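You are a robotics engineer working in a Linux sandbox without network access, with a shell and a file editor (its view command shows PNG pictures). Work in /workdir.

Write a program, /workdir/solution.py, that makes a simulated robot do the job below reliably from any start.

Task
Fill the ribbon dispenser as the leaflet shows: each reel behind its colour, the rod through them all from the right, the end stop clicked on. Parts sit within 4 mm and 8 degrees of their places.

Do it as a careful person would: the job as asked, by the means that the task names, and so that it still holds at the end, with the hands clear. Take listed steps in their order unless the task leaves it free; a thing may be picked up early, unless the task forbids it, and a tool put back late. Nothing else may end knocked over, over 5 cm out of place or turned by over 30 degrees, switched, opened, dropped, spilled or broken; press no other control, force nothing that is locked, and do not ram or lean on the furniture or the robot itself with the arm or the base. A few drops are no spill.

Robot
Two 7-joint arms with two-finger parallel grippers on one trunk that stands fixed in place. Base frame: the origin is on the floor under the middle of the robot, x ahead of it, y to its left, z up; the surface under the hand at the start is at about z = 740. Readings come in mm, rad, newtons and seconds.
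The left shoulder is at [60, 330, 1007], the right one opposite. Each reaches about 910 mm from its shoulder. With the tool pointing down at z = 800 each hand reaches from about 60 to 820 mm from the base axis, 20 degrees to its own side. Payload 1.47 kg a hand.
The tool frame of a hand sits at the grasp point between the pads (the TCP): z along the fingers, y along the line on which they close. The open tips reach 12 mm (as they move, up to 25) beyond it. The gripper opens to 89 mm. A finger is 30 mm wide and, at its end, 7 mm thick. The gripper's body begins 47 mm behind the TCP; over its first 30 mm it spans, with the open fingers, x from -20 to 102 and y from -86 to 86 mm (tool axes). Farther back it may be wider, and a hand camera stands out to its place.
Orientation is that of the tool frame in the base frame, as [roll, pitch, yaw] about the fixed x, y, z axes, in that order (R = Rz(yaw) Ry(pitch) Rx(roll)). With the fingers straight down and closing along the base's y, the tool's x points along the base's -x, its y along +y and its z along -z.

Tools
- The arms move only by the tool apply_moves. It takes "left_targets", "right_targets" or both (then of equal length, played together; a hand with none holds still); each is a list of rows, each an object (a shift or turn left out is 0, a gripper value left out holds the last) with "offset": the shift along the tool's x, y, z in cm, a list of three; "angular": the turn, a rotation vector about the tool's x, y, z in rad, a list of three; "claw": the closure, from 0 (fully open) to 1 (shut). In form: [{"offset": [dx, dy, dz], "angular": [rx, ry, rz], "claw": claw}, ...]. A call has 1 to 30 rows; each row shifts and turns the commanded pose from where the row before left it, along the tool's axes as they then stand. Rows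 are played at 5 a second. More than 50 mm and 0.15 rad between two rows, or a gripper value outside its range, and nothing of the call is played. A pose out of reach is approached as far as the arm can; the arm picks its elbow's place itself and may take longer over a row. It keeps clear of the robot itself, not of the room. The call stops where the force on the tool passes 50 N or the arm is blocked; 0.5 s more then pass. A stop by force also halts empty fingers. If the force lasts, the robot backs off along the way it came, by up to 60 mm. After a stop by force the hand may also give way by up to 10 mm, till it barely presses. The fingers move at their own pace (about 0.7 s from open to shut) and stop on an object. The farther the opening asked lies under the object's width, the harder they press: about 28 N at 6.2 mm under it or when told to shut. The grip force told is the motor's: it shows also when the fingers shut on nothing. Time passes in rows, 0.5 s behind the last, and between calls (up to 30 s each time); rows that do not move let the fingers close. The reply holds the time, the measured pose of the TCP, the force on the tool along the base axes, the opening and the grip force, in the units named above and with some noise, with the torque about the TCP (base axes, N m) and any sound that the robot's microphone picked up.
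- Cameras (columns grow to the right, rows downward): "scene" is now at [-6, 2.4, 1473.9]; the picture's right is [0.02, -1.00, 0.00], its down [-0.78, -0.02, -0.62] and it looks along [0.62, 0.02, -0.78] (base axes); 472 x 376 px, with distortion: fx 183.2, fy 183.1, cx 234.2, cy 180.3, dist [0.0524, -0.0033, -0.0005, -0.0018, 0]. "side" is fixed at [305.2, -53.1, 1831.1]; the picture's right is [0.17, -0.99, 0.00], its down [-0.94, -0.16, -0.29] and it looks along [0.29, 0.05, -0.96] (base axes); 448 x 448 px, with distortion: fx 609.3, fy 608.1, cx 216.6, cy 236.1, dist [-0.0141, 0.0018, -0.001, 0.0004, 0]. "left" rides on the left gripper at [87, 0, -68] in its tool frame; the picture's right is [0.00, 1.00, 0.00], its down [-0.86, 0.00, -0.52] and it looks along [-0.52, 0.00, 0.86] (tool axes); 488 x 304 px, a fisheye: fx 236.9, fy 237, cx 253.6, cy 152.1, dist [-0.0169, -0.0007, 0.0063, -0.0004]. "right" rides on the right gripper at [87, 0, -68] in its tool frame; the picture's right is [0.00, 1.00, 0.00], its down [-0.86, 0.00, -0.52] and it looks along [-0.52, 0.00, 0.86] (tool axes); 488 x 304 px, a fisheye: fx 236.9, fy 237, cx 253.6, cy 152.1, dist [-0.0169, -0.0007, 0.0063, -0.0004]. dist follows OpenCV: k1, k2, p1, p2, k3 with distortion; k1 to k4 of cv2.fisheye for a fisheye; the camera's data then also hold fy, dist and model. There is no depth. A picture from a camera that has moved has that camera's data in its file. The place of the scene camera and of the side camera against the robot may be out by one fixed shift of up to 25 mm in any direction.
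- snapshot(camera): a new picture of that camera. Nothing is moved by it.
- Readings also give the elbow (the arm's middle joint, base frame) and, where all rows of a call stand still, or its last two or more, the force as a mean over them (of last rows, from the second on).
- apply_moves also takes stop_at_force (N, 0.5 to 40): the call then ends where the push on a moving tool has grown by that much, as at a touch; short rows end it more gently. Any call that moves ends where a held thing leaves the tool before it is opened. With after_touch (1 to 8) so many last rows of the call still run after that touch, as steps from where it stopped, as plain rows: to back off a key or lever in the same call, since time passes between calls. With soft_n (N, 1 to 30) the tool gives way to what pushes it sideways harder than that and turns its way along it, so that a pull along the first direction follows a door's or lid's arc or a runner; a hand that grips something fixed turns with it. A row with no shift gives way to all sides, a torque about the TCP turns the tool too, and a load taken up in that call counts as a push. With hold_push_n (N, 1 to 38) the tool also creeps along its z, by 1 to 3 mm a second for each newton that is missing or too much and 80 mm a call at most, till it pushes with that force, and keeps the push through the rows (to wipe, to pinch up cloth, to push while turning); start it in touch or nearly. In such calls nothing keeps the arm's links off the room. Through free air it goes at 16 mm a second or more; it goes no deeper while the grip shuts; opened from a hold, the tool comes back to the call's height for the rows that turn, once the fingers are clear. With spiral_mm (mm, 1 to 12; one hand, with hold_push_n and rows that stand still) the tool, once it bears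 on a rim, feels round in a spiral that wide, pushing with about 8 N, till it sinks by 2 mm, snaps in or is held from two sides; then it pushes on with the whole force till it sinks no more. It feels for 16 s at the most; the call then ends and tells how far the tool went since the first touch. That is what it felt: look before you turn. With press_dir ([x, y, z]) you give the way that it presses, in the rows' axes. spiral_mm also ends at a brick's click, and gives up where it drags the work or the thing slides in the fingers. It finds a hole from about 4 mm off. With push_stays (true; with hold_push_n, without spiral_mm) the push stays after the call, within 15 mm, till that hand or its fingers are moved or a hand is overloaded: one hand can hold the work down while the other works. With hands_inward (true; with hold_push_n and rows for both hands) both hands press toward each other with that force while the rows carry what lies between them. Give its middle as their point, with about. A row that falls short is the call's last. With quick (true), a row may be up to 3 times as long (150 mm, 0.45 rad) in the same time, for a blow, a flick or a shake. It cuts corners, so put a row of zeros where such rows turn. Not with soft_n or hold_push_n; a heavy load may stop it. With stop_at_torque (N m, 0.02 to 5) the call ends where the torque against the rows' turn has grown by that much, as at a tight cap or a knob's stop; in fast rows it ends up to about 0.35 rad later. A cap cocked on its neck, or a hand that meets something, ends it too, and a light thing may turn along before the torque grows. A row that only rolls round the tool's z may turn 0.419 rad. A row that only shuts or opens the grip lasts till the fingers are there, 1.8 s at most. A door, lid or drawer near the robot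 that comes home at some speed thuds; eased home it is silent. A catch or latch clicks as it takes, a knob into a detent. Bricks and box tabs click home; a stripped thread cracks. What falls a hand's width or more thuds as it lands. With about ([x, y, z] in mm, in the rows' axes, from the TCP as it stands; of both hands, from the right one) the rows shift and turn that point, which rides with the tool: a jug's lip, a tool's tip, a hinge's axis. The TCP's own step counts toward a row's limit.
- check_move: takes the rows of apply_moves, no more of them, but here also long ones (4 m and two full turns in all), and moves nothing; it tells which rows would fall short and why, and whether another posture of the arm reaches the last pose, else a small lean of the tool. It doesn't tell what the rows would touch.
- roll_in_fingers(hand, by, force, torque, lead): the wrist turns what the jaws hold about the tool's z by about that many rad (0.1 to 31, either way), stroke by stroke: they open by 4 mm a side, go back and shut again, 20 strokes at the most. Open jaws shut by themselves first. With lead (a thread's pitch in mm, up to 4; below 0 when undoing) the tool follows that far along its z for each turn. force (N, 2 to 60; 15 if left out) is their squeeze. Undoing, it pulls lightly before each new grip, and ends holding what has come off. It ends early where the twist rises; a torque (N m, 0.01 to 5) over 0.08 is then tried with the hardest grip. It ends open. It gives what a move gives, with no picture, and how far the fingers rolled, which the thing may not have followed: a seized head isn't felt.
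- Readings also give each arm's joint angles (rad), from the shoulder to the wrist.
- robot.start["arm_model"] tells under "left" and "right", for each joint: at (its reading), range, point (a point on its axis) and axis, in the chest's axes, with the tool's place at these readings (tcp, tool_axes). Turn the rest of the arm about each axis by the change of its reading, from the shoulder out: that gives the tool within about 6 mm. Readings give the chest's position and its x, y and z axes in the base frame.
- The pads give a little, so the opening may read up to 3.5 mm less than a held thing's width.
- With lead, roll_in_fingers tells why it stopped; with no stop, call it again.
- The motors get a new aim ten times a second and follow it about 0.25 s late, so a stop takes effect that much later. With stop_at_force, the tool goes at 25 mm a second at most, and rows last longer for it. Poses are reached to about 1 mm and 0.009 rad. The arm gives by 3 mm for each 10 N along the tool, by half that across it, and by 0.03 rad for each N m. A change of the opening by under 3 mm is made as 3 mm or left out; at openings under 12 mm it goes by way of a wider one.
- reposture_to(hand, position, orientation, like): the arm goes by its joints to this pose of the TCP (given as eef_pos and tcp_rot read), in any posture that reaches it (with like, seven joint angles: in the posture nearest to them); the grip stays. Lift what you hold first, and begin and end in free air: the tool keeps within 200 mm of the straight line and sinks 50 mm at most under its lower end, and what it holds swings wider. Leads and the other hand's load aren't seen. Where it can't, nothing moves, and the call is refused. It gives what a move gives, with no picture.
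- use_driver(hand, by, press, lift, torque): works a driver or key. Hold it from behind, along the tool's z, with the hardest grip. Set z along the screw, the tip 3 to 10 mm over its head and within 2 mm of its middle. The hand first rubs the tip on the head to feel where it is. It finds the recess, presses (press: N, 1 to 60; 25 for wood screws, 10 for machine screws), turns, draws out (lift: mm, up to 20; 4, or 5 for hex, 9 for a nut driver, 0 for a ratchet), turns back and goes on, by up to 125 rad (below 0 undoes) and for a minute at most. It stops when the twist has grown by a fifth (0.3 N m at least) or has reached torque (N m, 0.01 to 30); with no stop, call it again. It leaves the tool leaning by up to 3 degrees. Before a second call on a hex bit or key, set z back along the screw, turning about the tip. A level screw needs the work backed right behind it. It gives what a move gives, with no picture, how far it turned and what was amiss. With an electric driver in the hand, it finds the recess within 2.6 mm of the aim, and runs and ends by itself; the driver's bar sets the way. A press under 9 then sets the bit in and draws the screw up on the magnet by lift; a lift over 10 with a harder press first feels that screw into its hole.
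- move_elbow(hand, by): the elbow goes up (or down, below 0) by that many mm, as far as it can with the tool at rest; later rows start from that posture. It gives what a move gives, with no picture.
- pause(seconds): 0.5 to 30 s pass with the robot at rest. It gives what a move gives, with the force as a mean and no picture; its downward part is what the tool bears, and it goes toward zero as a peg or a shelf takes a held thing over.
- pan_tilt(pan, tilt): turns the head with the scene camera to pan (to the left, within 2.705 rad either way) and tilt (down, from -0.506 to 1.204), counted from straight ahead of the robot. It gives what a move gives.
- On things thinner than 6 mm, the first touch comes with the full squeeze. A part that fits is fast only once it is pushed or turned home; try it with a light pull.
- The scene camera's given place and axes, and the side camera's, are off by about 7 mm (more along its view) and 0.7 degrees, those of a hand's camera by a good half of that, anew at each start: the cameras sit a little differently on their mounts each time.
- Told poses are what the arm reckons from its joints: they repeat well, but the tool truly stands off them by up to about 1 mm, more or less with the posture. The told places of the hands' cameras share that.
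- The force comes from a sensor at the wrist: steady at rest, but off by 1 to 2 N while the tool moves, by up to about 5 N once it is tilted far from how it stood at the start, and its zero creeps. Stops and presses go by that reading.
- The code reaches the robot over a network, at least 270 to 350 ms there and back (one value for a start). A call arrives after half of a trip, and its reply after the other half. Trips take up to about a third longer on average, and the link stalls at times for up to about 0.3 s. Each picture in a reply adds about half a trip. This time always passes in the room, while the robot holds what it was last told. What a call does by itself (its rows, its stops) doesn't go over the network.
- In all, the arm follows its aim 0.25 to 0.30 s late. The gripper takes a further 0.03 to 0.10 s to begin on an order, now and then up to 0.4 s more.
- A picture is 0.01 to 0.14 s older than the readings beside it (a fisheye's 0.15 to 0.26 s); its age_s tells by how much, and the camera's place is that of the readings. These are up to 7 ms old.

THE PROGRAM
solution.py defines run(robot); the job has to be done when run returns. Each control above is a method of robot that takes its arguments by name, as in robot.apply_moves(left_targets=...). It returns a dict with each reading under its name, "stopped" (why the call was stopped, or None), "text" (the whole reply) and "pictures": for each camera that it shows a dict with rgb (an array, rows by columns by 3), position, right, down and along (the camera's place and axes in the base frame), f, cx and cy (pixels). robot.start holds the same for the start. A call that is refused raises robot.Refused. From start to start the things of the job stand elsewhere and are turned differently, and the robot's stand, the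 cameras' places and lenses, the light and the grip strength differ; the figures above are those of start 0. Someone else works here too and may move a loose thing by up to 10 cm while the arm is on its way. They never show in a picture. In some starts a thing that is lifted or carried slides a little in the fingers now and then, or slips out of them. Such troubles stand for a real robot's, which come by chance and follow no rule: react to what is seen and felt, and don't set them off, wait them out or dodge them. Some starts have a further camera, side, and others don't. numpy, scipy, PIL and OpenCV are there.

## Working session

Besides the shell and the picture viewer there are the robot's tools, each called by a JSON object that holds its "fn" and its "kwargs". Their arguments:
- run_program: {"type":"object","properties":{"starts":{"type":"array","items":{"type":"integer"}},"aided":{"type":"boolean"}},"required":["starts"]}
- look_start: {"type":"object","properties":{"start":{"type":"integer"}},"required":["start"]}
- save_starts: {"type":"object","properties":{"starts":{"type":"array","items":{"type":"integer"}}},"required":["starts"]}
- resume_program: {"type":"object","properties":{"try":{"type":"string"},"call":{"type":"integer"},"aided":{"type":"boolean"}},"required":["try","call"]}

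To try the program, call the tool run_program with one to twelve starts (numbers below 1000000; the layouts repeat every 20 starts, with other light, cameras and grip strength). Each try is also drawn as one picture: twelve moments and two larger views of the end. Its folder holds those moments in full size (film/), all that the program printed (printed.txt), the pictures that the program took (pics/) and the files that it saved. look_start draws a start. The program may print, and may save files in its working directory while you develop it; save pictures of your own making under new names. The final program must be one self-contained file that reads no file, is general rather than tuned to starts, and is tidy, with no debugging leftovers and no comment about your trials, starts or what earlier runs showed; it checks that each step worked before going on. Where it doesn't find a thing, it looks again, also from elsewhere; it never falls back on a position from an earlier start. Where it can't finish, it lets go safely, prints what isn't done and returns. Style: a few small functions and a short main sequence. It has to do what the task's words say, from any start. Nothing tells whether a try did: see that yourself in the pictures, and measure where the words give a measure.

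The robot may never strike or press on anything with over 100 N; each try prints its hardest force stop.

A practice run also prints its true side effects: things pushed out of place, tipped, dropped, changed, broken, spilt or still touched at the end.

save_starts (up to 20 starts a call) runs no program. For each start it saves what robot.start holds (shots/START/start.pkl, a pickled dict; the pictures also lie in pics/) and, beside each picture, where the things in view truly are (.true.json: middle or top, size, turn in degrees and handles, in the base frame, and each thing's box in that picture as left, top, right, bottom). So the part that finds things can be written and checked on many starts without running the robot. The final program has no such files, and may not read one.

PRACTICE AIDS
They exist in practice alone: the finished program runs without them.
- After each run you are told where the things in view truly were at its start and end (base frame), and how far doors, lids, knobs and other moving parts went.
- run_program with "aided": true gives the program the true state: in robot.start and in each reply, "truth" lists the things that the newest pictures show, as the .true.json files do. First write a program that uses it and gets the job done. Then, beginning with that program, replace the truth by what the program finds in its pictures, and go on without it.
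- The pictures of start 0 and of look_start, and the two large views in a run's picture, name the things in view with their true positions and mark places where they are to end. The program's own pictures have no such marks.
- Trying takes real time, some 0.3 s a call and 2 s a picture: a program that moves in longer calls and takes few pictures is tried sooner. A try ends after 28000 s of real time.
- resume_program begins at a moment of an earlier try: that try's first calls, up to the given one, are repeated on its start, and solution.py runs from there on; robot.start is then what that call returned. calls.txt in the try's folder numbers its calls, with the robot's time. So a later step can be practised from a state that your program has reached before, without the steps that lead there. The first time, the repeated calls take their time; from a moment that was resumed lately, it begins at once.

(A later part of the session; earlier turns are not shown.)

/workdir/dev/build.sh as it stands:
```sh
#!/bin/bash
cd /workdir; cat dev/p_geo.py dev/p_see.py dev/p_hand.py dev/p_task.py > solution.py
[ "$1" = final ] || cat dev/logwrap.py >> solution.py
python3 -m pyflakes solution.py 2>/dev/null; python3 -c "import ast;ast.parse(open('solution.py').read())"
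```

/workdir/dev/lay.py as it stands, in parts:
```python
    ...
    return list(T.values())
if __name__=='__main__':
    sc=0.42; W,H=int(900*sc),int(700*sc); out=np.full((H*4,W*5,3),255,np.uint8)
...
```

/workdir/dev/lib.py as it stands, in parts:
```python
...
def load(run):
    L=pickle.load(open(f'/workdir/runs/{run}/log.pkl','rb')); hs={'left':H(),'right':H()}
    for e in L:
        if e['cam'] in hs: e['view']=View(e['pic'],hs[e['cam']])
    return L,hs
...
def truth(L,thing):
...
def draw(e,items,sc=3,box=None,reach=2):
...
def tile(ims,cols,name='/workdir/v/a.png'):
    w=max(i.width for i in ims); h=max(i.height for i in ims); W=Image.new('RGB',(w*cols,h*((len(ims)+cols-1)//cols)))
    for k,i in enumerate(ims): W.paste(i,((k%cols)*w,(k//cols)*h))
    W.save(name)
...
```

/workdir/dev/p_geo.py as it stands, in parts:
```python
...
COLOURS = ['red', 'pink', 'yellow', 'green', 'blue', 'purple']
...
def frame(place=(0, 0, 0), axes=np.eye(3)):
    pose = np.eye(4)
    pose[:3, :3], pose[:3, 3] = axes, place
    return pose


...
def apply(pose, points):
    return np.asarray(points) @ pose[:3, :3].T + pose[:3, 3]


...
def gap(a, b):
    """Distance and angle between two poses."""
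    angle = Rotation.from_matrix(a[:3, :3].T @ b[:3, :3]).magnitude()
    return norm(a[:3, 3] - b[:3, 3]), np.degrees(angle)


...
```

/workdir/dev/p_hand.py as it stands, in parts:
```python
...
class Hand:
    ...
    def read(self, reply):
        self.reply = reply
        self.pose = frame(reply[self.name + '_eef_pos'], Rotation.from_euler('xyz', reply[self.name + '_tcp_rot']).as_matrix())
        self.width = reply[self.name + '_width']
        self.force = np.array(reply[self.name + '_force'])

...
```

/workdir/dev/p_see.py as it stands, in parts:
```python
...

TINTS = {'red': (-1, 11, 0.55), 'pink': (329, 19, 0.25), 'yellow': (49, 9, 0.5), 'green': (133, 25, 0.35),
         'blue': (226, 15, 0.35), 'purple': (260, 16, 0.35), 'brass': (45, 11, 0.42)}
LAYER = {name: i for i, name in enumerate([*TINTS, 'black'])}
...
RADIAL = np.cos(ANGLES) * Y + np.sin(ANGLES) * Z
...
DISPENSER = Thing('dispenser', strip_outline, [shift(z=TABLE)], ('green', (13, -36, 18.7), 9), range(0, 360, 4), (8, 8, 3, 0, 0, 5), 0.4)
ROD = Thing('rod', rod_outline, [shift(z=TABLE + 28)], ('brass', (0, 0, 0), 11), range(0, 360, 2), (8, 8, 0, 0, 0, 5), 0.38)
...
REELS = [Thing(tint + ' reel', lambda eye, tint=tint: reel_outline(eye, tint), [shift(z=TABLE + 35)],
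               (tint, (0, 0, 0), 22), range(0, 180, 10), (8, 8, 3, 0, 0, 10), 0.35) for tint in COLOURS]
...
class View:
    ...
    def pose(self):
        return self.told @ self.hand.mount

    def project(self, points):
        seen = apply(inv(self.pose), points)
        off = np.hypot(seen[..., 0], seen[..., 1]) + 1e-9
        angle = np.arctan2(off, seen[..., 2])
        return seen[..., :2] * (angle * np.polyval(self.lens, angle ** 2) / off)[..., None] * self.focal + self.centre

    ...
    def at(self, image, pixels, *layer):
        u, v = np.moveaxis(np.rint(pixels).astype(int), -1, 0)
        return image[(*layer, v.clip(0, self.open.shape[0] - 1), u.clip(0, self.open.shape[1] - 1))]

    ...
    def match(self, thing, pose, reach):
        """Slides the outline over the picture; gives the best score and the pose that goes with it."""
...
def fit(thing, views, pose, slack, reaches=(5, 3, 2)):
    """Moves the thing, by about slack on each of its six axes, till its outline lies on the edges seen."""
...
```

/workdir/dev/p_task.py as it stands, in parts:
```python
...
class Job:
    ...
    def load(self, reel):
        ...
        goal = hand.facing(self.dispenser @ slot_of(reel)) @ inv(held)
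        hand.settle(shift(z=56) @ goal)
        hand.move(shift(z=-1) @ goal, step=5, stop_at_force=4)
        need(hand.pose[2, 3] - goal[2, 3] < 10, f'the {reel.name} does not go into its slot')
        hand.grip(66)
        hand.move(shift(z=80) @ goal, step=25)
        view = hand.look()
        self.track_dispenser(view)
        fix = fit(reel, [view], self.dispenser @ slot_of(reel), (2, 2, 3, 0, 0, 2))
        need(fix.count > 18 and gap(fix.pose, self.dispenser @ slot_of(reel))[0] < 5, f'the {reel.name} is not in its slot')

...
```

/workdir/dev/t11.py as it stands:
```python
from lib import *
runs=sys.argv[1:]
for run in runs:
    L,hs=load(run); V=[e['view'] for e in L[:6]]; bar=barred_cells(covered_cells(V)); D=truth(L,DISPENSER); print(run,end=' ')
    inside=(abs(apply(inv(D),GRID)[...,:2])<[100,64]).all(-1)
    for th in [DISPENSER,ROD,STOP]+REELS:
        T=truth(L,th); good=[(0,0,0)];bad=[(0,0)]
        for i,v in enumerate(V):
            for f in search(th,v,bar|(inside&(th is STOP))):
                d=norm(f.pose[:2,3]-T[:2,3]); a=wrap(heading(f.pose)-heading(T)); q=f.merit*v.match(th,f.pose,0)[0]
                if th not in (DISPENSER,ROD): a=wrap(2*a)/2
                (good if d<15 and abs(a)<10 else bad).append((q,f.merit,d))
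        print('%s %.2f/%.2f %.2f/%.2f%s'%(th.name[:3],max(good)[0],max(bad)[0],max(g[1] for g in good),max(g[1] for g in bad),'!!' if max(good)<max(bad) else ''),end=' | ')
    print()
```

View /workdir/v/a.png

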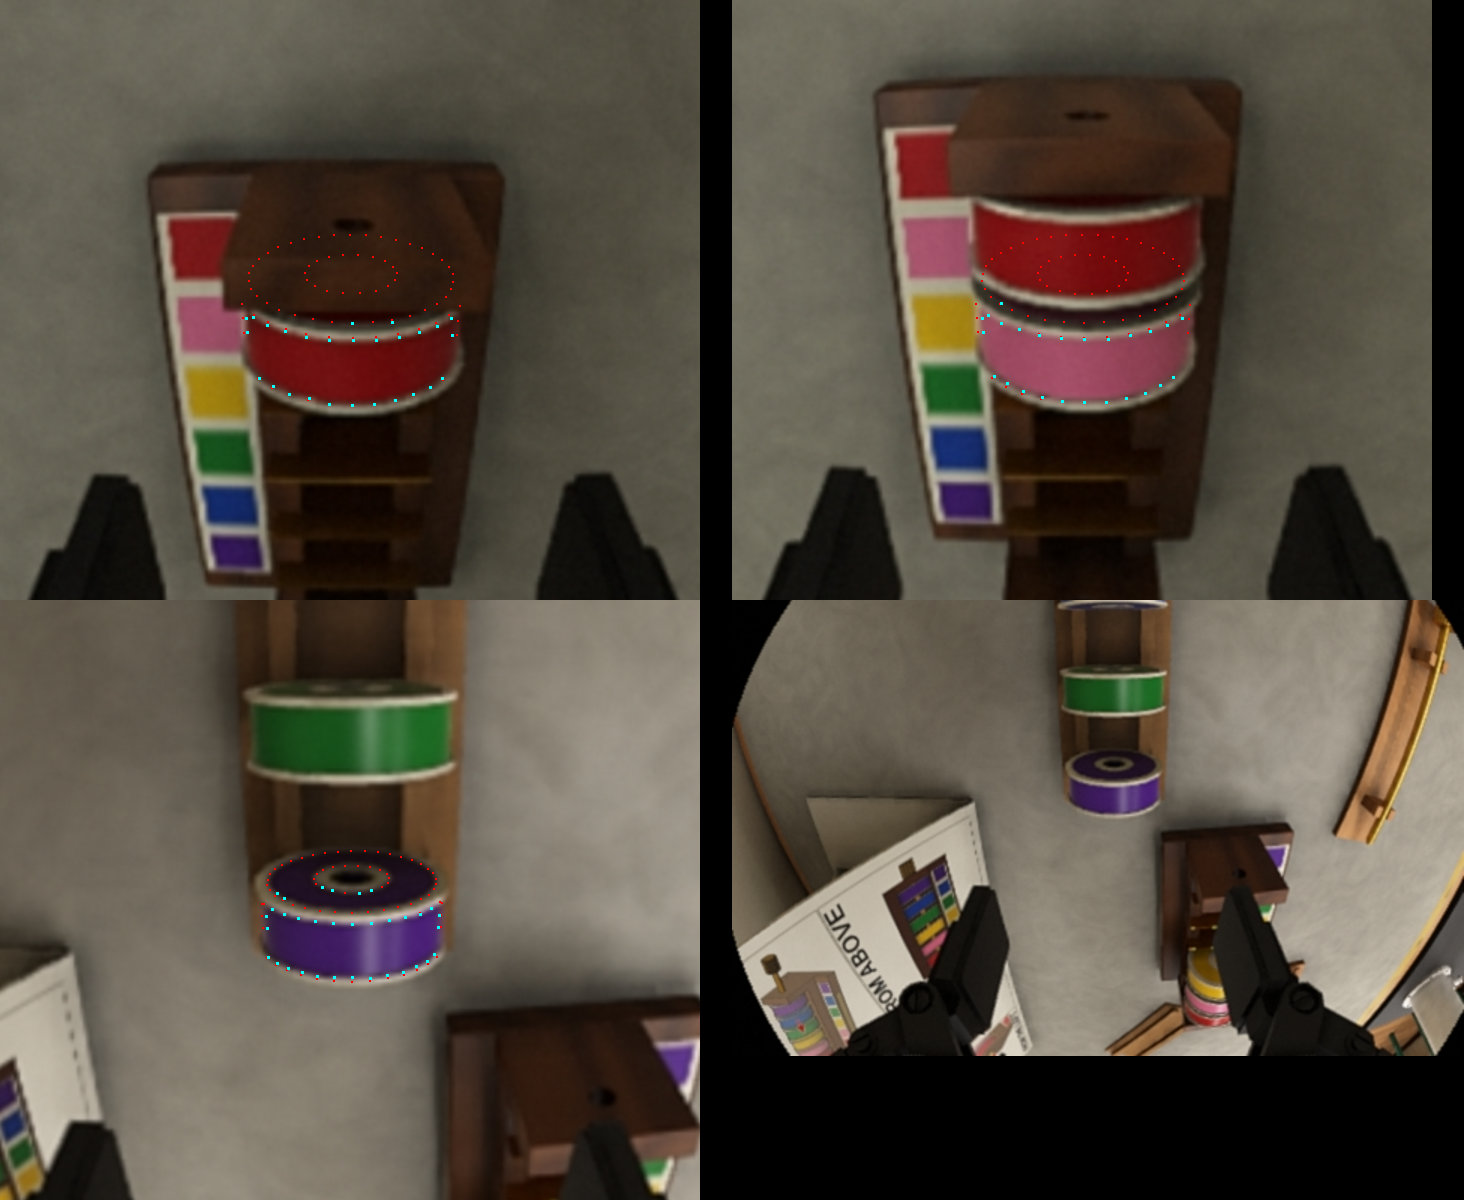

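```bash
cd /workdir/dev; cat > t21.py <<'E'
from lib import *
import os
rows={c:[] for c in COLOURS}
for run in sorted(os.listdir('../runs')):
    if not run.startswith(('005','007')): continue
    L,hs=load(run)
    for th in REELS:
        P=truth(L,th)
        if P is None: continue
        for e in L:
            if 'view' not in e: continue
            if not (e['tag'].startswith('reach_for') and th.name in e['tag'] or 'hover' in e['tag'] and th.name.split()[0] in e['tag']): continue
            v=e['view']; f=fit(th,[v],v.match(th,P,16)[1],th.slack)
            if gap(f.pose,P)[0]>15: continue
            eye=apply(inv(f.pose),v.pose[:3,3]); s=np.sign(eye[0])
            px=v.project(apply(f.pose,s*10*X+17.5*RADIAL))
            rgb=cv2.GaussianBlur(e['pic']['rgb'].astype(np.float32),(0,0),0.7); grey = (rgb.min(2) > 0.7 * rgb.max(2)) & (rgb.max(2) > 0.5 * np.median(rgb)); rgb/=np.median(rgb[grey],axis=0)
            hsv=cv2.cvtColor(rgb,cv2.COLOR_RGB2HSV); m=np.median(v.at(hsv,px),0)
            print(run,th.name,'%.2f/%d'%f[1:],np.round(m,2), 'raw',np.median(v.at(e['pic']['rgb'],px),0)); break
E
python3 t21.py
```

```text
005_start19 red reel 0.92/79 [2.47 0.84 0.61] raw [84.5 14.   9.5]
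005_start19 pink reel 0.87/26 [335.62   0.49   1.21] raw [149.  69.  80.]
005_start19 yellow reel 1.00/32 [43.54  0.46  1.14] raw [158.5 131.   74.5]
005_start19 green reel 1.00/32 [120.08   0.19   0.98] raw [121. 136.  99.]
005_start19 blue reel 0.88/76 [229.06   0.71   0.53] raw [20.  26.  52.5]
005_start19 purple reel 0.43/37 [276.69   0.56   0.28] raw [30.5 16.  31.5]
005_start8 red reel 0.90/77 [3.38 0.84 0.59] raw [81.5 14.  13. ]
005_start8 pink reel 0.91/29 [18.22  0.21  0.97] raw [134. 116. 100.]
005_start8 yellow reel 1.00/32 [40.93  0.69  0.8 ] raw [100.5  76.5  25. ]
005_start8 green reel 0.88/28 [109.06   0.6    0.43] raw [23.  45.5 16. ]
005_start8 blue reel 0.88/76 [230.38   0.7    0.58] raw [18. 23. 53.]
005_start8 purple reel 0.73/63 [269.17   0.63   0.34] raw [23. 12. 31.]
007_start0 red reel 0.87/75 [3.14 0.83 0.56] raw [82.5 16.  11.5]
007_start0 pink reel 0.90/76 [337.87   0.53   1.02] raw [158.5  70.   88.5]
007_start0 yellow reel 0.93/80 [43.68  0.91  1.02] raw [155.  109.5  11. ]
007_start0 purple reel 0.36/31 [277.06   0.56   0.28] raw [30. 16. 32.]
007_start1 red reel 0.88/76 [2.92 0.86 0.57] raw [60. 11.  7.]
007_start1 pink reel 0.86/74 [339.37   0.55   1.02] raw [112.5  49.   60. ]
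007_start2 red reel 0.92/79 [2.87 0.82 0.67] raw [82.5 15.  13. ]
007_start2 pink reel 0.91/78 [329.85   0.51   1.24] raw [159.   74.  102.5]
007_start3 red reel 0.91/78 [1.7  0.82 0.72] raw [102.  18.  14.]
007_start3 pink reel 0.90/77 [332.88   0.5    1.35] raw [200.5  87.5 107. ]
```

```bash
cd /workdir/dev; python3 - <<'E'
s=open('p_see.py').read()
s=s.replace("'yellow': (49, 9, 0.5), 'green': (133, 25, 0.35)","'yellow': (49, 11, 0.5), 'green': (128, 32, 0.35)").replace("'purple': (260, 16, 0.35)","'purple': (268, 24, 0.35)")
open('p_see.py','w').write(s)
s=open('p_task.py').read()
s=s.replace("(2, 2, 3, 0, 0, 2))","(2, 2, 0, 0, 0, 2))")
open('p_task.py','w').write(s)
E
./build.sh; python3 t21.py | grep -E "purple|green"; python3 t11.py $(ls ../runs | grep -E "004|002") 2>&1 | tail -20
```

```text
005_start19 green reel 1.00/32 [120.08   0.19   0.98] raw [121. 136.  99.]
005_start19 purple reel 0.72/62 [276.69   0.56   0.28] raw [31.  16.  31.5]
005_start8 green reel 0.91/29 [109.06   0.6    0.42] raw [23. 45. 16.]
005_start8 purple reel 0.83/71 [269.17   0.63   0.34] raw [23. 12. 31.]
007_start0 purple reel 0.72/62 [277.5    0.55   0.28] raw [30. 16. 32.]
002_start7 dis 0.96/0.04 0.96/0.16 | rod 0.45/0.26 0.60/0.47 | end 0.85/0.72 0.95/0.80 | red 0.89/0.11 0.94/0.17 | pin 0.69/0.15 0.74/0.38 | yel 0.06/0.14 0.28/0.38!! | gre 0.43/0.00 0.75/0.00 | blu 0.31/0.14 0.59/0.38 | pur 0.76/0.10 0.98/0.32 | 
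004_start20 dis 0.98/0.00 0.98/0.00 | rod 0.74/0.36 0.79/0.61 | end 1.00/0.72 1.00/0.75 | red 0.86/0.06 0.94/0.25 | pin 0.89/0.12 0.91/0.35 | yel 0.90/0.14 0.94/0.35 | gre 0.77/0.14 0.85/0.38 | blu 0.94/0.11 0.97/0.28 | pur 0.82/0.10 0.91/0.29 | 
004_start21 dis 0.99/0.06 0.99/0.24 | rod 0.68/0.29 0.76/0.61 | end 1.00/0.70 1.00/0.70 | red 0.89/0.14 0.94/0.38 | pin 0.84/0.16 0.88/0.41 | yel 0.74/0.28 0.91/0.52 | gre 0.84/0.12 0.91/0.35 | blu 0.99/0.12 1.00/0.34 | pur 0.95/0.04 1.00/0.15 | 
004_start22 dis 0.99/0.08 1.00/0.30 | rod 0.53/0.26 0.66/0.61 | end 1.00/0.48 1.00/0.52 | red 0.81/0.00 0.91/0.00 | pin 0.90/0.12 0.91/0.34 | yel 0.82/0.10 0.94/0.32 | gre 0.99/0.14 1.00/0.38 | blu 0.83/0.14 0.91/0.38 | pur 0.88/0.12 0.94/0.32 | 
004_start23 dis 0.98/0.00 0.98/0.00 | rod 0.70/0.30 0.76/0.63 | end 1.00/0.16 1.00/0.40 | red 0.74/0.13 0.88/0.34 | pin 0.89/0.16 0.91/0.41 | yel 0.91/0.23 0.91/0.38 | gre 0.76/0.14 0.82/0.38 | blu 0.84/0.16 0.91/0.41 | pur 0.80/0.12 0.91/0.34 | 
004_start24 dis 0.96/0.00 0.96/0.00 | rod 0.68/0.29 0.78/0.52 | end 1.00/0.64 1.00/0.71 | red 0.89/0.10 0.97/0.31 | pin 0.75/0.12 0.79/0.31 | yel 0.94/0.13 0.97/0.34 | gre 0.72/0.10 0.82/0.29 | blu 0.72/0.11 0.85/0.32 | pur 0.84/0.12 0.94/0.34 | 
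004_start25 dis 1.00/0.00 1.00/0.00 | rod 0.72/0.31 0.75/0.63 | end 1.00/0.29 1.00/0.46 | red 0.87/0.12 0.94/0.35 | pin 0.75/0.17 0.88/0.41 | yel 0.80/0.19 0.88/0.41 | gre 0.88/0.17 0.94/0.41 | blu 0.86/0.14 0.91/0.38 | pur 0.97/0.14 0.97/0.41 | 
004_start26 dis 0.97/0.00 0.97/0.00 | rod 0.71/0.24 0.79/0.58 | end 1.00/0.41 1.00/0.55 | red 0.87/0.14 0.91/0.38 | pin 0.85/0.17 0.88/0.41 | yel 0.86/0.13 0.94/0.35 | gre 0.84/0.13 0.88/0.38 | blu 0.85/0.14 0.88/0.38 | pur 0.77/0.17 0.88/0.41 | 
004_start27 dis 0.99/0.00 0.99/0.00 | rod 0.66/0.36 0.77/0.57 | end 1.00/0.00 1.00/0.00 | red 0.78/0.00 0.88/0.00 | pin 0.81/0.15 0.82/0.38 | yel 0.92/0.11 0.97/0.31 | gre 0.89/0.12 0.94/0.35 | blu 0.86/0.14 0.91/0.38 | pur 0.88/0.12 0.91/0.34 | 
004_start28 dis 1.00/0.00 1.00/0.00 | rod 0.63/0.25 0.73/0.53 | end 0.96/0.15 1.00/0.29 | red 0.93/0.12 0.97/0.35 | pin 0.73/0.17 0.79/0.41 | yel 0.99/0.24 1.00/0.41 | gre 0.83/0.14 0.91/0.38 | blu 0.94/0.17 0.97/0.41 | pur 0.90/0.14 0.97/0.38 | 
004_start29 dis 1.00/0.00 1.00/0.00 | rod 0.76/0.31 0.81/0.62 | end 1.00/0.05 1.00/0.38 | red 0.79/0.13 0.93/0.38 | pin 0.91/0.16 0.91/0.41 | yel 0.82/0.14 0.94/0.38 | gre 0.93/0.14 0.97/0.38 | blu 0.76/0.16 0.94/0.38 | pur 0.93/0.17 0.97/0.41 | 
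```

{"fn": "run_program", "kwargs": {"starts": [0,1,2,3], "aided": true}}

```text
start 0: the program ran to its end; ended at 367 s after 203 calls; force stops 0; side effects: ribbon rod is still touched; picture: runs/008_start0/film.png
truly, at the start (base frame, mm): ribbon dispenser middle [623.0, 28.0, 780.0], turned -15.0 degrees; pink satin reel middle [655.0, 303.0, 775.0], turned 58.0 degrees; yellow satin reel middle [626.0, 256.0, 775.0], turned 58.0 degrees; red satin reel middle [597.0, 209.0, 775.0], turned 58.0 degrees; purple satin reel middle [651.0, -145.0, 775.0], turned 86.0 degrees; green satin reel middle [647.0, -200.0, 775.0], turned 86.0 degrees; blue satin reel middle [643.0, -255.0, 775.0], turned 86.0 degrees; dispenser rod middle [418.0, -178.0, 768.0], turned -14.0 degrees; end stop middle [464.0, 134.0, 759.0], turned -178.0 degrees; notions box middle [330.0, -622.0, 800.0], turned 180.0 degrees; tissue paper pack middle [595.0, -560.0, 752.0], turned -93.0 degrees; cap rest middle [465.0, 134.0, 746.0], turned -87.0 degrees; reel holder middle [626.0, 256.0, 746.0], turned -122.0 degrees
truly, at the end (base frame, mm): ribbon dispenser middle [569.0, 2.0, 780.0], turned -90.0 degrees; pink satin reel middle [576.0, 41.0, 798.0], turned 8.0 degrees; yellow satin reel middle [576.0, 15.0, 798.0], turned 10.0 degrees; red satin reel middle [576.0, 67.0, 799.0], turned 6.0 degrees; purple satin reel middle [577.0, -63.0, 798.0], turned 2.0 degrees; green satin reel middle [576.0, -10.0, 798.0], turned 7.0 degrees; blue satin reel middle [576.0, -37.0, 798.0], turned 180.0 degrees; dispenser rod middle [577.0, -30.0, 800.0], turned -4.0 degrees; end stop middle [464.0, 134.0, 759.0], turned -178.0 degrees; reel holder middle [648.0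, -200.0, 746.0], turned -95.0 degrees; rod rest middle [419.0, -172.0, 755.0], turned -104.0 degrees; cap rest middle [465.0, 134.0, 746.0], turned -87.0 degrees; leaflet middle [881.0, 70.0, 873.0], turned -98.0 degrees; reel holder middle [627.0, 255.0, 746.0], turned -122.0 degrees; tissue paper pack middle [595.0, -560.0, 752.0], turned -93.0 degrees
FAILED the rod does not go through

start 1: the program ran to its end; ended at 368 s after 195 calls; force stops 0; side effects: ribbon rod is still touched; picture: runs/008_start1/film.png
truly, at the start (base frame, mm): ribbon dispenser middle [629.0, -1.0, 780.0], turned -33.0 degrees; pink satin reel middle [672.0, 296.0, 775.0], turned 54.0 degrees; yellow satin reel middle [640.0, 251.0, 775.0], turned 54.0 degrees; red satin reel middle [609.0, 207.0, 775.0], turned 55.0 degrees; purple satin reel middle [597.0, -179.0, 775.0], turned 126.0 degrees; green satin reel middle [629.0, -223.0, 775.0], turned 126.0 degrees; blue satin reel middle [661.0, -268.0, 775.0], turned 126.0 degrees; dispenser rod middle [477.0, -291.0, 768.0], turned -10.0 degrees; end stop middle [425.0, 84.0, 759.0], turned 179.0 degrees; cap rest middle [426.0, 84.0, 746.0], turned -90.0 degrees; rod rest middle [477.0, -285.0, 755.0], turned -100.0 degrees; reel holder middle [640.0, 251.0, 746.0], turned -126.0 degrees; reel holder middle [629.0, -223.0, 746.0], turned -54.0 degrees
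truly, at the end (base frame, mm): ribbon dispenser middle [580.0, 15.0, 780.0], turned -90.0 degrees; pink satin reel middle [588.0, 53.0, 798.0], turned -179.0 degrees; yellow satin reel middle [588.0, 27.0, 798.0], turned 0.0 degrees; red satin reel middle [587.0, 80.0, 798.0], turned -1.0 degrees; purple satin reel middle [588.0, -49.0, 798.0], turned -180.0 degrees; green satin reel middle [588.0, 2.0, 798.0], turned 0.0 degrees; blue satin reel middle [588.0, -24.0, 798.0], turned 0.0 degrees; dispenser rod middle [587.0, -183.0, 792.0], turned 16.0 degrees; end stop middle [425.0, 84.0, 759.0], turned 179.0 degrees; reel holder middle [629.0, -223.0, 746.0], turned -54.0 degrees; rod rest middle [478.0, -285.0, 755.0], turned -100.0 degrees; cap rest middle [426.0, 84.0, 746.0], turned -90.0 degrees; tissue paper pack middle [645.0, -610.0, 752.0], turned -93.0 degrees; leaflet middle [920.0, -65.0, 873.0], turned -82.0 degrees; reel holder middle [643.0, 250.0, 746.0], turned -125.0 degrees; notions box middle [380.0, -672.0, 800.0], turned 180.0 degrees
FAILED the rod does not go through

start 2: the program ran to its end; ended at 127 s after 67 calls; force stops 0; side effects: ribbon red is still touched; picture: runs/008_start2/film.png
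truly, at the start (base frame, mm): ribbon dispenser middle [641.0, -78.0, 780.0], turned 175.0 degrees; pink satin reel middle [635.0, 295.0, 775.0], turned 119.0 degrees; yellow satin reel middle [662.0, 247.0, 775.0], turned 119.0 degrees; red satin reel middle [689.0, 199.0, 775.0], turned 119.0 degrees; purple satin reel middle [566.0, -228.0, 775.0], turned 60.0 degrees; green satin reel middle [539.0, -276.0, 775.0], turned 60.0 degrees; blue satin reel middle [512.0, -323.0, 775.0], turned 60.0 degrees; dispenser rod middle [409.0, -218.0, 768.0], turned 4.0 degrees; end stop middle [501.0, 106.0, 759.0], turned -146.0 degrees; reel holder middle [539.0, -276.0, 746.0], turned -120.0 degrees; rod rest middle [408.0, -213.0, 755.0], turned -86.0 degrees; notions box middle [380.0, 622.0, 800.0], turned 0.0 degrees; paper bag pack middle [645.0, 560.0, 755.0], turned -88.0 degrees
truly, at the end (base frame, mm): ribbon dispenser middle [520.0, -41.0, 780.0], turned -90.0 degrees; pink satin reel middle [635.0, 295.0, 775.0], turned -31.0 degrees; yellow satin reel middle [662.0, 247.0, 775.0], turned -145.0 degrees; red satin reel middle [527.0, 23.0, 855.0], turned 177.0 degrees; purple satin reel middle [566.0, -228.0, 775.0], turned 60.0 degrees; green satin reel middle [539.0, -276.0, 775.0], turned 60.0 degrees; blue satin reel middle [512.0, -323.0, 775.0], turned 60.0 degrees; dispenser rod middle [409.0, -218.0, 768.0], turned 4.0 degrees; end stop middle [501.0, 106.0, 759.0], turned -146.0 degrees; cap rest middle [502.0, 106.0, 746.0], turned -55.0 degrees; reel holder middle [539.0, -276.0, 746.0], turned -120.0 degrees; rod rest middle [408.0, -213.0, 755.0], turned -86.0 degrees; reel holder middle [662.0, 247.0, 746.0], turned -61.0 degrees; leaflet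 middle [920.0, -15.0, 873.0], turned -73.0 degrees; tissue paper pack middle [645.0, -660.0, 752.0], turned -93.0 degrees; notions box middle [380.0, -722.0, 800.0], turned 180.0 degrees
FAILED the dispenser is no longer where it was

start 3: the program ran to its end; ended at 368 s after 201 calls; force stops 0; side effects: ribbon rod is still touched; picture: runs/008_start3/film.png
truly, at the start (base frame, mm): ribbon dispenser middle [500.0, 55.0, 780.0], turned -169.0 degrees; pink satin reel middle [602.0, 319.0, 775.0], turned 110.0 degrees; yellow satin reel middle [621.0, 268.0, 775.0], turned 110.0 degrees; red satin reel middle [641.0, 216.0, 775.0], turned 111.0 degrees; purple satin reel middle [630.0, -125.0, 775.0], turned 98.0 degrees; green satin reel middle [638.0, -179.0, 775.0], turned 98.0 degrees; blue satin reel middle [647.0, -234.0, 775.0], turned 98.0 degrees; dispenser rod middle [441.0, -150.0, 768.0], turned 14.0 degrees; end stop middle [475.0, 195.0, 759.0], turned -149.0 degrees; rod rest middle [439.0, -145.0, 755.0], turned -76.0 degrees; cap rest middle [476.0, 195.0, 746.0], turned -58.0 degrees; reel holder middle [638.0, -179.0, 746.0], turned -82.0 degrees; reel holder middle [621.0, 268.0, 746.0], turned -70.0 degrees
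truly, at the end (base frame, mm): ribbon dispenser middle [544.0, 28.0, 780.0], turned -90.0 degrees; pink satin reel middle [552.0, 68.0, 798.0], turned -3.0 degrees; yellow satin reel middle [552.0, 42.0, 798.0], turned 180.0 degrees; red satin reel middle [552.0, 93.0, 798.0], turned 0.0 degrees; purple satin reel middle [551.0, -38.0, 798.0], turned 180.0 degrees; green satin reel middle [552.0, 15.0, 798.0], turned 0.0 degrees; blue satin reel middle [551.0, -11.0, 798.0], turned 0.0 degrees; dispenser rod middle [551.0, -1.0, 800.0], turned -3.0 degrees; end stop middle [475.0, 195.0, 759.0], turned -149.0 degrees; rod rest middle [439.0, -145.0, 755.0], turned -76.0 degrees; reel holder middle [639.0, -179.0, 746.0], turned -81.0 degrees; cap rest middle [476.0, 195.0, 746.0], turned -58.0 degrees; leaflet middle [888.0, 20.0, 873.0], turned -86.0 degrees; reel holder middle [621.0, 268.0, 746.0], turned -70.0 degrees
FAILED the rod does not go through
```

```bash
cd /workdir; for s in 0 1 3; do echo == $s; sed -n '/>> thread/,$p' runs/008_start$s/trace.txt | cut -c1-300; done; echo == 2; tail -14 runs/008_start2/trace.txt | cut -c1-200
```

```text
== 0
>> thread
>> find rod
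    best_fix rod (394.7 -268.6 768.0 | 0.00 0.00 75.83)
>> reach_for right rod
#181 t=323.2 apply r[6] p=[393.0, -274.3, 895.0] F=[-0.2, 0.2, 0.1] w=49.7 g=0.1  
#182 snap right -> pic 49 reach_for right rod
    fit rod (395.5 -268.6 768.0 | 0.00 0.00 75.82) 0.71/97
#183 t=325.4 apply r[4] p=[393.8, -273.7, 830.1] F=[0.1, 0.3, 0.2] w=49.7 g=0.1  
#184 t=326.9 apply r[3] p=[394.0, -273.7, 830.3] F=[0.0, 0.1, -0.1] w=49.7 g=0.1  
#185 t=328.4 apply r[3] p=[394.4, -274.9, 830.2] F=[-0.2, 0.2, 0.1] w=49.7 g=0.2  
#186 snap right -> pic 50 reach_for right rod
    fit rod (396.0 -268.4 768.0 | 0.00 0.00 75.83) 0.70/94
#187 t=330.4 apply r[3] p=[394.6, -274.9, 819.3] F=[-0.1, 0.2, 0.2] w=49.7 g=0.1  
#188 t=331.9 apply r[3] p=[394.6, -273.9, 820.6] F=[-0.3, 0.2, -0.2] w=49.7 g=0.1  
#189 t=334.5 apply r[6] p=[394.5, -273.9, 784.9] F=[0.0, 0.2, 0.2] w=49.7 g=0.0 {'stop_at_force': 5} 
#190 t=336.0 apply r[1] p=[394.6, -273.9, 785.1] F=[-0.1, 0.3, 0.1] w=21.6 g=28.1  
#191 t=341.3 apply r[22] p=[575.8, -304.8, 816.7] F=[-0.3, 0.1, -1.4] w=21.6 g=27.8  
>> sight_rod
#192 t=344.9 apply l[14] p=[567.0, -92.7, 924.8] F=[0.0, -0.2, -0.4] w=88.7 g=0.0  
#193 snap left -> pic 51 sight_rod 
#194 t=348.2 apply l[8] p=[490.0, -92.3, 898.3] F=[1.0, -0.8, 0.1] w=88.7 g=0.0  
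#195 snap left -> pic 52 sight_rod 
    fit dispenser (568.6 1.2 740.0 | 0.00 0.00 -89.99) 0.96/114
    fit rod (575.2 -300.1 800.3 | -0.32 -0.08 90.30) 0.72/191
#196 t=350.3 apply r[3] p=[577.9, -305.0, 815.9] F=[-0.2, 0.1, -1.5] w=21.6 g=27.6  
>> sight_rod
#197 t=352.8 apply l[8] p=[568.2, -93.7, 925.2] F=[0.2, -0.5, -0.4] w=88.7 g=0.1  
#198 snap left -> pic 53 sight_rod 
#199 t=355.8 apply l[8] p=[491.3, -93.5, 898.8] F=[0.8, -0.5, 0.1] w=88.7 g=0.2  
#200 snap left -> pic 54 sight_rod 
    fit dispenser (568.7 1.3 740.0 | 0.00 0.00 -89.88) 0.97/115
    fit rod (577.1 -299.8 799.6 | 0.09 -0.13 90.22) 0.72/192
#201 t=363.3 apply r[30] p=[577.2, -154.6, 815.7] F=[-0.6, -0.2, -0.3] w=21.6 g=28.2 {'stop_at_force': 7} 
#202 t=366.0 apply r[13] p=[577.7, -128.1, 815.7] F=[0.0, 0.1, 0.1] w=21.6 g=28.0 {'stop_at_force': 7} stopped in row 8 (right hand): the force on the tool changed by as much as was asked (hand on the other arm); the commanded pose now lies on the row's line, as far along as the tool got
#203 snap left -> pic 55 sight_rod 
!! FAILED in thread the rod does not go through
== 1
>> thread
>> find rod
    best_fix rod (460.6 -384.7 768.0 | 0.00 0.00 79.81)
>> reach_for right rod
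#175 t=333.4 apply r[6] p=[459.6, -391.0, 895.0] F=[-0.2, 0.5, 0.0] w=49.5 g=0.1  
#176 snap right -> pic 49 reach_for right rod
    fit rod (461.1 -383.8 768.0 | 0.00 0.00 79.86) 0.72/98
#177 t=335.7 apply r[4] p=[459.8, -390.4, 829.8] F=[-0.1, 0.5, 0.0] w=49.5 g=0.1  
#178 t=337.2 apply r[3] p=[460.0, -389.3, 829.9] F=[-0.3, 0.5, 0.1] w=49.5 g=0.1  
#179 snap right -> pic 50 reach_for right rod
    fit rod (461.3 -383.4 768.0 | 0.00 0.00 80.00) 0.71/91
#180 t=339.3 apply r[3] p=[460.5, -389.3, 820.2] F=[-0.3, 0.2, 0.1] w=49.5 g=0.0  
#181 t=342.0 apply r[6] p=[460.5, -389.4, 785.3] F=[-0.2, 0.2, 0.2] w=49.5 g=0.0 {'stop_at_force': 5} 
#182 t=343.5 apply r[1] p=[460.5, -389.3, 785.4] F=[-0.2, 0.5, 0.2] w=21.6 g=28.2  
#183 t=348.5 apply r[20] p=[587.3, -296.3, 815.9] F=[-0.3, 0.3, -1.3] w=21.6 g=28.0  
>> sight_rod
#184 t=352.0 apply l[13] p=[577.1, -84.0, 925.9] F=[0.3, -0.1, -0.2] w=88.9 g=0.1  
#185 snap left -> pic 51 sight_rod 
#186 t=355.4 apply l[8] p=[499.7, -83.8, 899.1] F=[0.0, 0.0, 0.1] w=88.9 g=0.0  
#187 snap left -> pic 52 sight_rod 
    fit dispenser (580.7 11.3 740.0 | 0.00 0.00 -90.10) 0.96/110
    fit rod (587.9 -290.0 799.6 | -0.21 0.12 90.30) 0.72/191
#188 t=357.6 apply r[3] p=[588.4, -296.7, 816.0] F=[-0.3, 0.2, -1.3] w=21.6 g=27.5  
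#189 t=359.1 apply r[3] p=[587.5, -296.5, 815.6] F=[0.1, 0.1, -1.3] w=21.6 g=27.8  
>> sight_rod
#190 t=361.7 apply l[8] p=[578.3, -84.1, 926.5] F=[0.2, -0.2, 0.0] w=88.9 g=0.0  
#191 snap left -> pic 53 sight_rod 
#192 t=364.7 apply l[8] p=[501.5, -83.0, 900.2] F=[0.1, 0.0, 0.1] w=88.9 g=0.0  
#193 snap left -> pic 54 sight_rod 
    fit dispenser (580.7 11.1 740.0 | 0.00 0.00 -90.16) 0.99/114
    fit rod (588.0 -290.3 798.7 | 0.21 -0.24 89.88) 0.71/192
#194 t=367.4 apply r[30] p=[586.9, -282.7, 816.0] F=[-0.6, 0.4, -1.2] w=21.6 g=27.0 {'stop_at_force': 7} stopped in row 6 (right hand): the force on the tool changed by as much as was asked; the commanded pose now lies on the row's line, as far along as the tool got
#195 snap left -> pic 55 sight_rod 
!! FAILED in thread the rod does not go through
== 3
>> thread
>> find rod
    best_fix rod (464.0 -238.3 768.0 | 0.00 0.00 103.27)
>> reach_for right rod
#182 t=328.6 apply r[6] p=[464.9, -244.0, 895.3] F=[0.3, -0.3, -0.1] w=49.5 g=0.1  
#183 snap right -> pic 49 reach_for right rod
    fit rod (464.0 -241.1 768.0 | 0.00 0.00 103.34) 0.72/99
#184 t=330.9 apply r[4] p=[465.5, -246.7, 830.2] F=[0.1, -0.4, -0.1] w=49.5 g=0.1  
#185 snap right -> pic 50 reach_for right rod
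    fit rod (464.3 -240.9 768.0 | 0.00 0.00 103.43) 0.68/84
#186 t=333.0 apply r[3] p=[465.7, -246.5, 820.3] F=[0.4, -0.1, 0.2] w=49.5 g=0.0  
#187 t=335.7 apply r[6] p=[465.7, -246.1, 785.4] F=[0.1, -0.2, -0.2] w=49.5 g=0.1 {'stop_at_force': 5} 
#188 t=337.2 apply r[1] p=[465.7, -246.2, 785.5] F=[0.3, -0.2, -0.2] w=21.9 g=27.8  
#189 t=341.5 apply r[17] p=[547.1, -279.5, 816.7] F=[0.1, -0.1, -1.7] w=21.6 g=27.7  
>> sight_rod
#190 t=344.9 apply l[13] p=[543.3, -66.5, 923.4] F=[1.0, 0.2, -0.4] w=88.8 g=0.1  
#191 snap left -> pic 51 sight_rod 
#192 t=349.1 apply l[8] p=[466.4, -65.1, 897.2] F=[0.6, 0.3, -0.1] w=88.8 g=0.1  
#193 snap left -> pic 52 sight_rod 
    fit dispenser (543.2 29.1 740.0 | 0.00 0.00 -90.02) 0.96/113
    fit rod (548.0 -271.9 799.5 | -0.10 -0.34 90.10) 0.78/211
#194 t=351.3 apply r[3] p=[550.1, -279.7, 816.7] F=[0.2, 0.3, -1.3] w=21.6 g=27.8  
>> sight_rod
#195 t=353.8 apply l[8] p=[543.9, -65.6, 923.2] F=[0.4, 0.2, -0.2] w=88.8 g=0.0  
#196 snap left -> pic 53 sight_rod 
#197 t=356.8 apply l[8] p=[466.9, -65.6, 897.1] F=[0.8, -0.1, -0.3] w=88.8 g=0.0  
#198 snap left -> pic 54 sight_rod 
    fit dispenser (543.4 29.1 740.0 | 0.00 0.00 -89.95) 0.97/114
    fit rod (551.1 -272.5 799.8 | -0.21 -0.29 89.89) 0.73/199
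#199 t=364.4 apply r[30] p=[550.0, -133.1, 816.4] F=[2.2, 0.0, -1.0] w=21.6 g=27.5 {'stop_at_force': 7} 
#200 t=367.1 apply r[14] p=[550.2, -100.0, 816.3] F=[1.9, -0.4, 0.1] w=21.6 g=28.1 {'stop_at_force': 7} stopped in row 10 (right hand): the force on the tool changed by as much as was asked (hand on the other arm); the commanded pose now lies on the row's line, as far along as the tool got
#201 snap left -> pic 55 sight_rod 
!! FAILED in thread the rod does not go through
== 2
#60 t=116.6 apply l[6] p=[689.7, 194.4, 788.3] F=[0.1, -0.2, 0.0] w=76.0 g=0.0 {'stop_at_force': 5} 
#61 t=118.1 apply l[1] p=[689.8, 194.4, 788.5] F=[0.1, -0.2, 0.2] w=55.5 g=27.6  
#62 t=120.4 apply l[7] p=[689.7, 194.4, 894.8] F=[0.1, 0.0, -0.4] w=55.5 g=27.2  
#63 t=123.2 apply l[10] p=[526.0, 19.8, 892.5] F=[0.2, -0.2, -0.3] w=55.5 g=26.9  
#64 snap left -> pic 16 reach_for left red reel
    fit dispenser (518.1 -40.3 740.0 | 0.00 0.00 -89.90) 0.41/39
    fit red reel (525.4 24.9 879.3 | -0.32 -0.20 -90.04) 0.72/55
#65 t=125.4 apply l[3] p=[526.5, 20.3, 869.5] F=[0.1, 0.0, -0.3] w=55.5 g=26.8  
#66 t=126.8 apply l[3] p=[526.7, 19.2, 868.7] F=[0.0, -0.2, -0.4] w=55.5 g=26.9  
#67 snap left -> pic 17 reach_for left red reel
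    fit dispenser (517.6 -40.6 740.0 | 0.00 0.00 -89.88) 0.29/28
    fit dispenser (517.5 -40.7 740.0 | 0.00 0.00 -89.92) 0.29/28
    best_fix dispenser None
!! FAILED in load the dispenser is no longer where it was
```

```bash
cd /workdir/dev; grep -h "calibrate (" ../runs/008_start1/trace.txt; cat > t22.py <<'E'
from lib import *
import re
def mounts(run,hs):
    t=open(f'../runs/{run}/trace.txt').read()
    for h,m in re.findall(r'>> calibrate (\w+).*?calibrate \(.*?\) [\d.]+ \((.*?)\)',t,re.S):
        a=list(map(float,m.replace('|','').split())); hs[h].mount=frame(a[:3],Rotation.from_euler('xyz',a[3:],degrees=True).as_matrix())
def PP(s):
    a=list(map(float,s.replace('|','').split())); return frame(a[:3],Rotation.from_euler('xyz',a[3:],degrees=True).as_matrix())
if __name__=='__main__':
    L,hs=load('008_start1'); mounts('008_start1',hs)
    D=PP('580.7 11.1 740.0 | 0.00 0.00 -90.16'); R=PP('588.0 -290.3 798.7 | 0.21 -0.24 89.88')
    ims=[draw(L[i],[(DISPENSER,D),(ROD,R)],2) for i in (53,54,55)]
    L,hs=load('008_start2'); mounts('008_start2',hs)
    ims.append(draw(L[17],[(DISPENSER,PP('517.6 -40.6 740.0 | 0.00 0.00 -89.88'))],2))
    tile(ims,2)
E
python3 t22.py
```

```text
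    calibrate (580.4 11.5 740.0 | 0.00 0.00 -89.99) 0.38 (-1.5 -3.8 5.0 | -0.39 -0.31 -0.06)
    calibrate (579.9 11.4 740.0 | 0.00 0.00 -90.13) 0.48 (0.5 -1.5 7.2 | -0.39 0.19 0.02)
```

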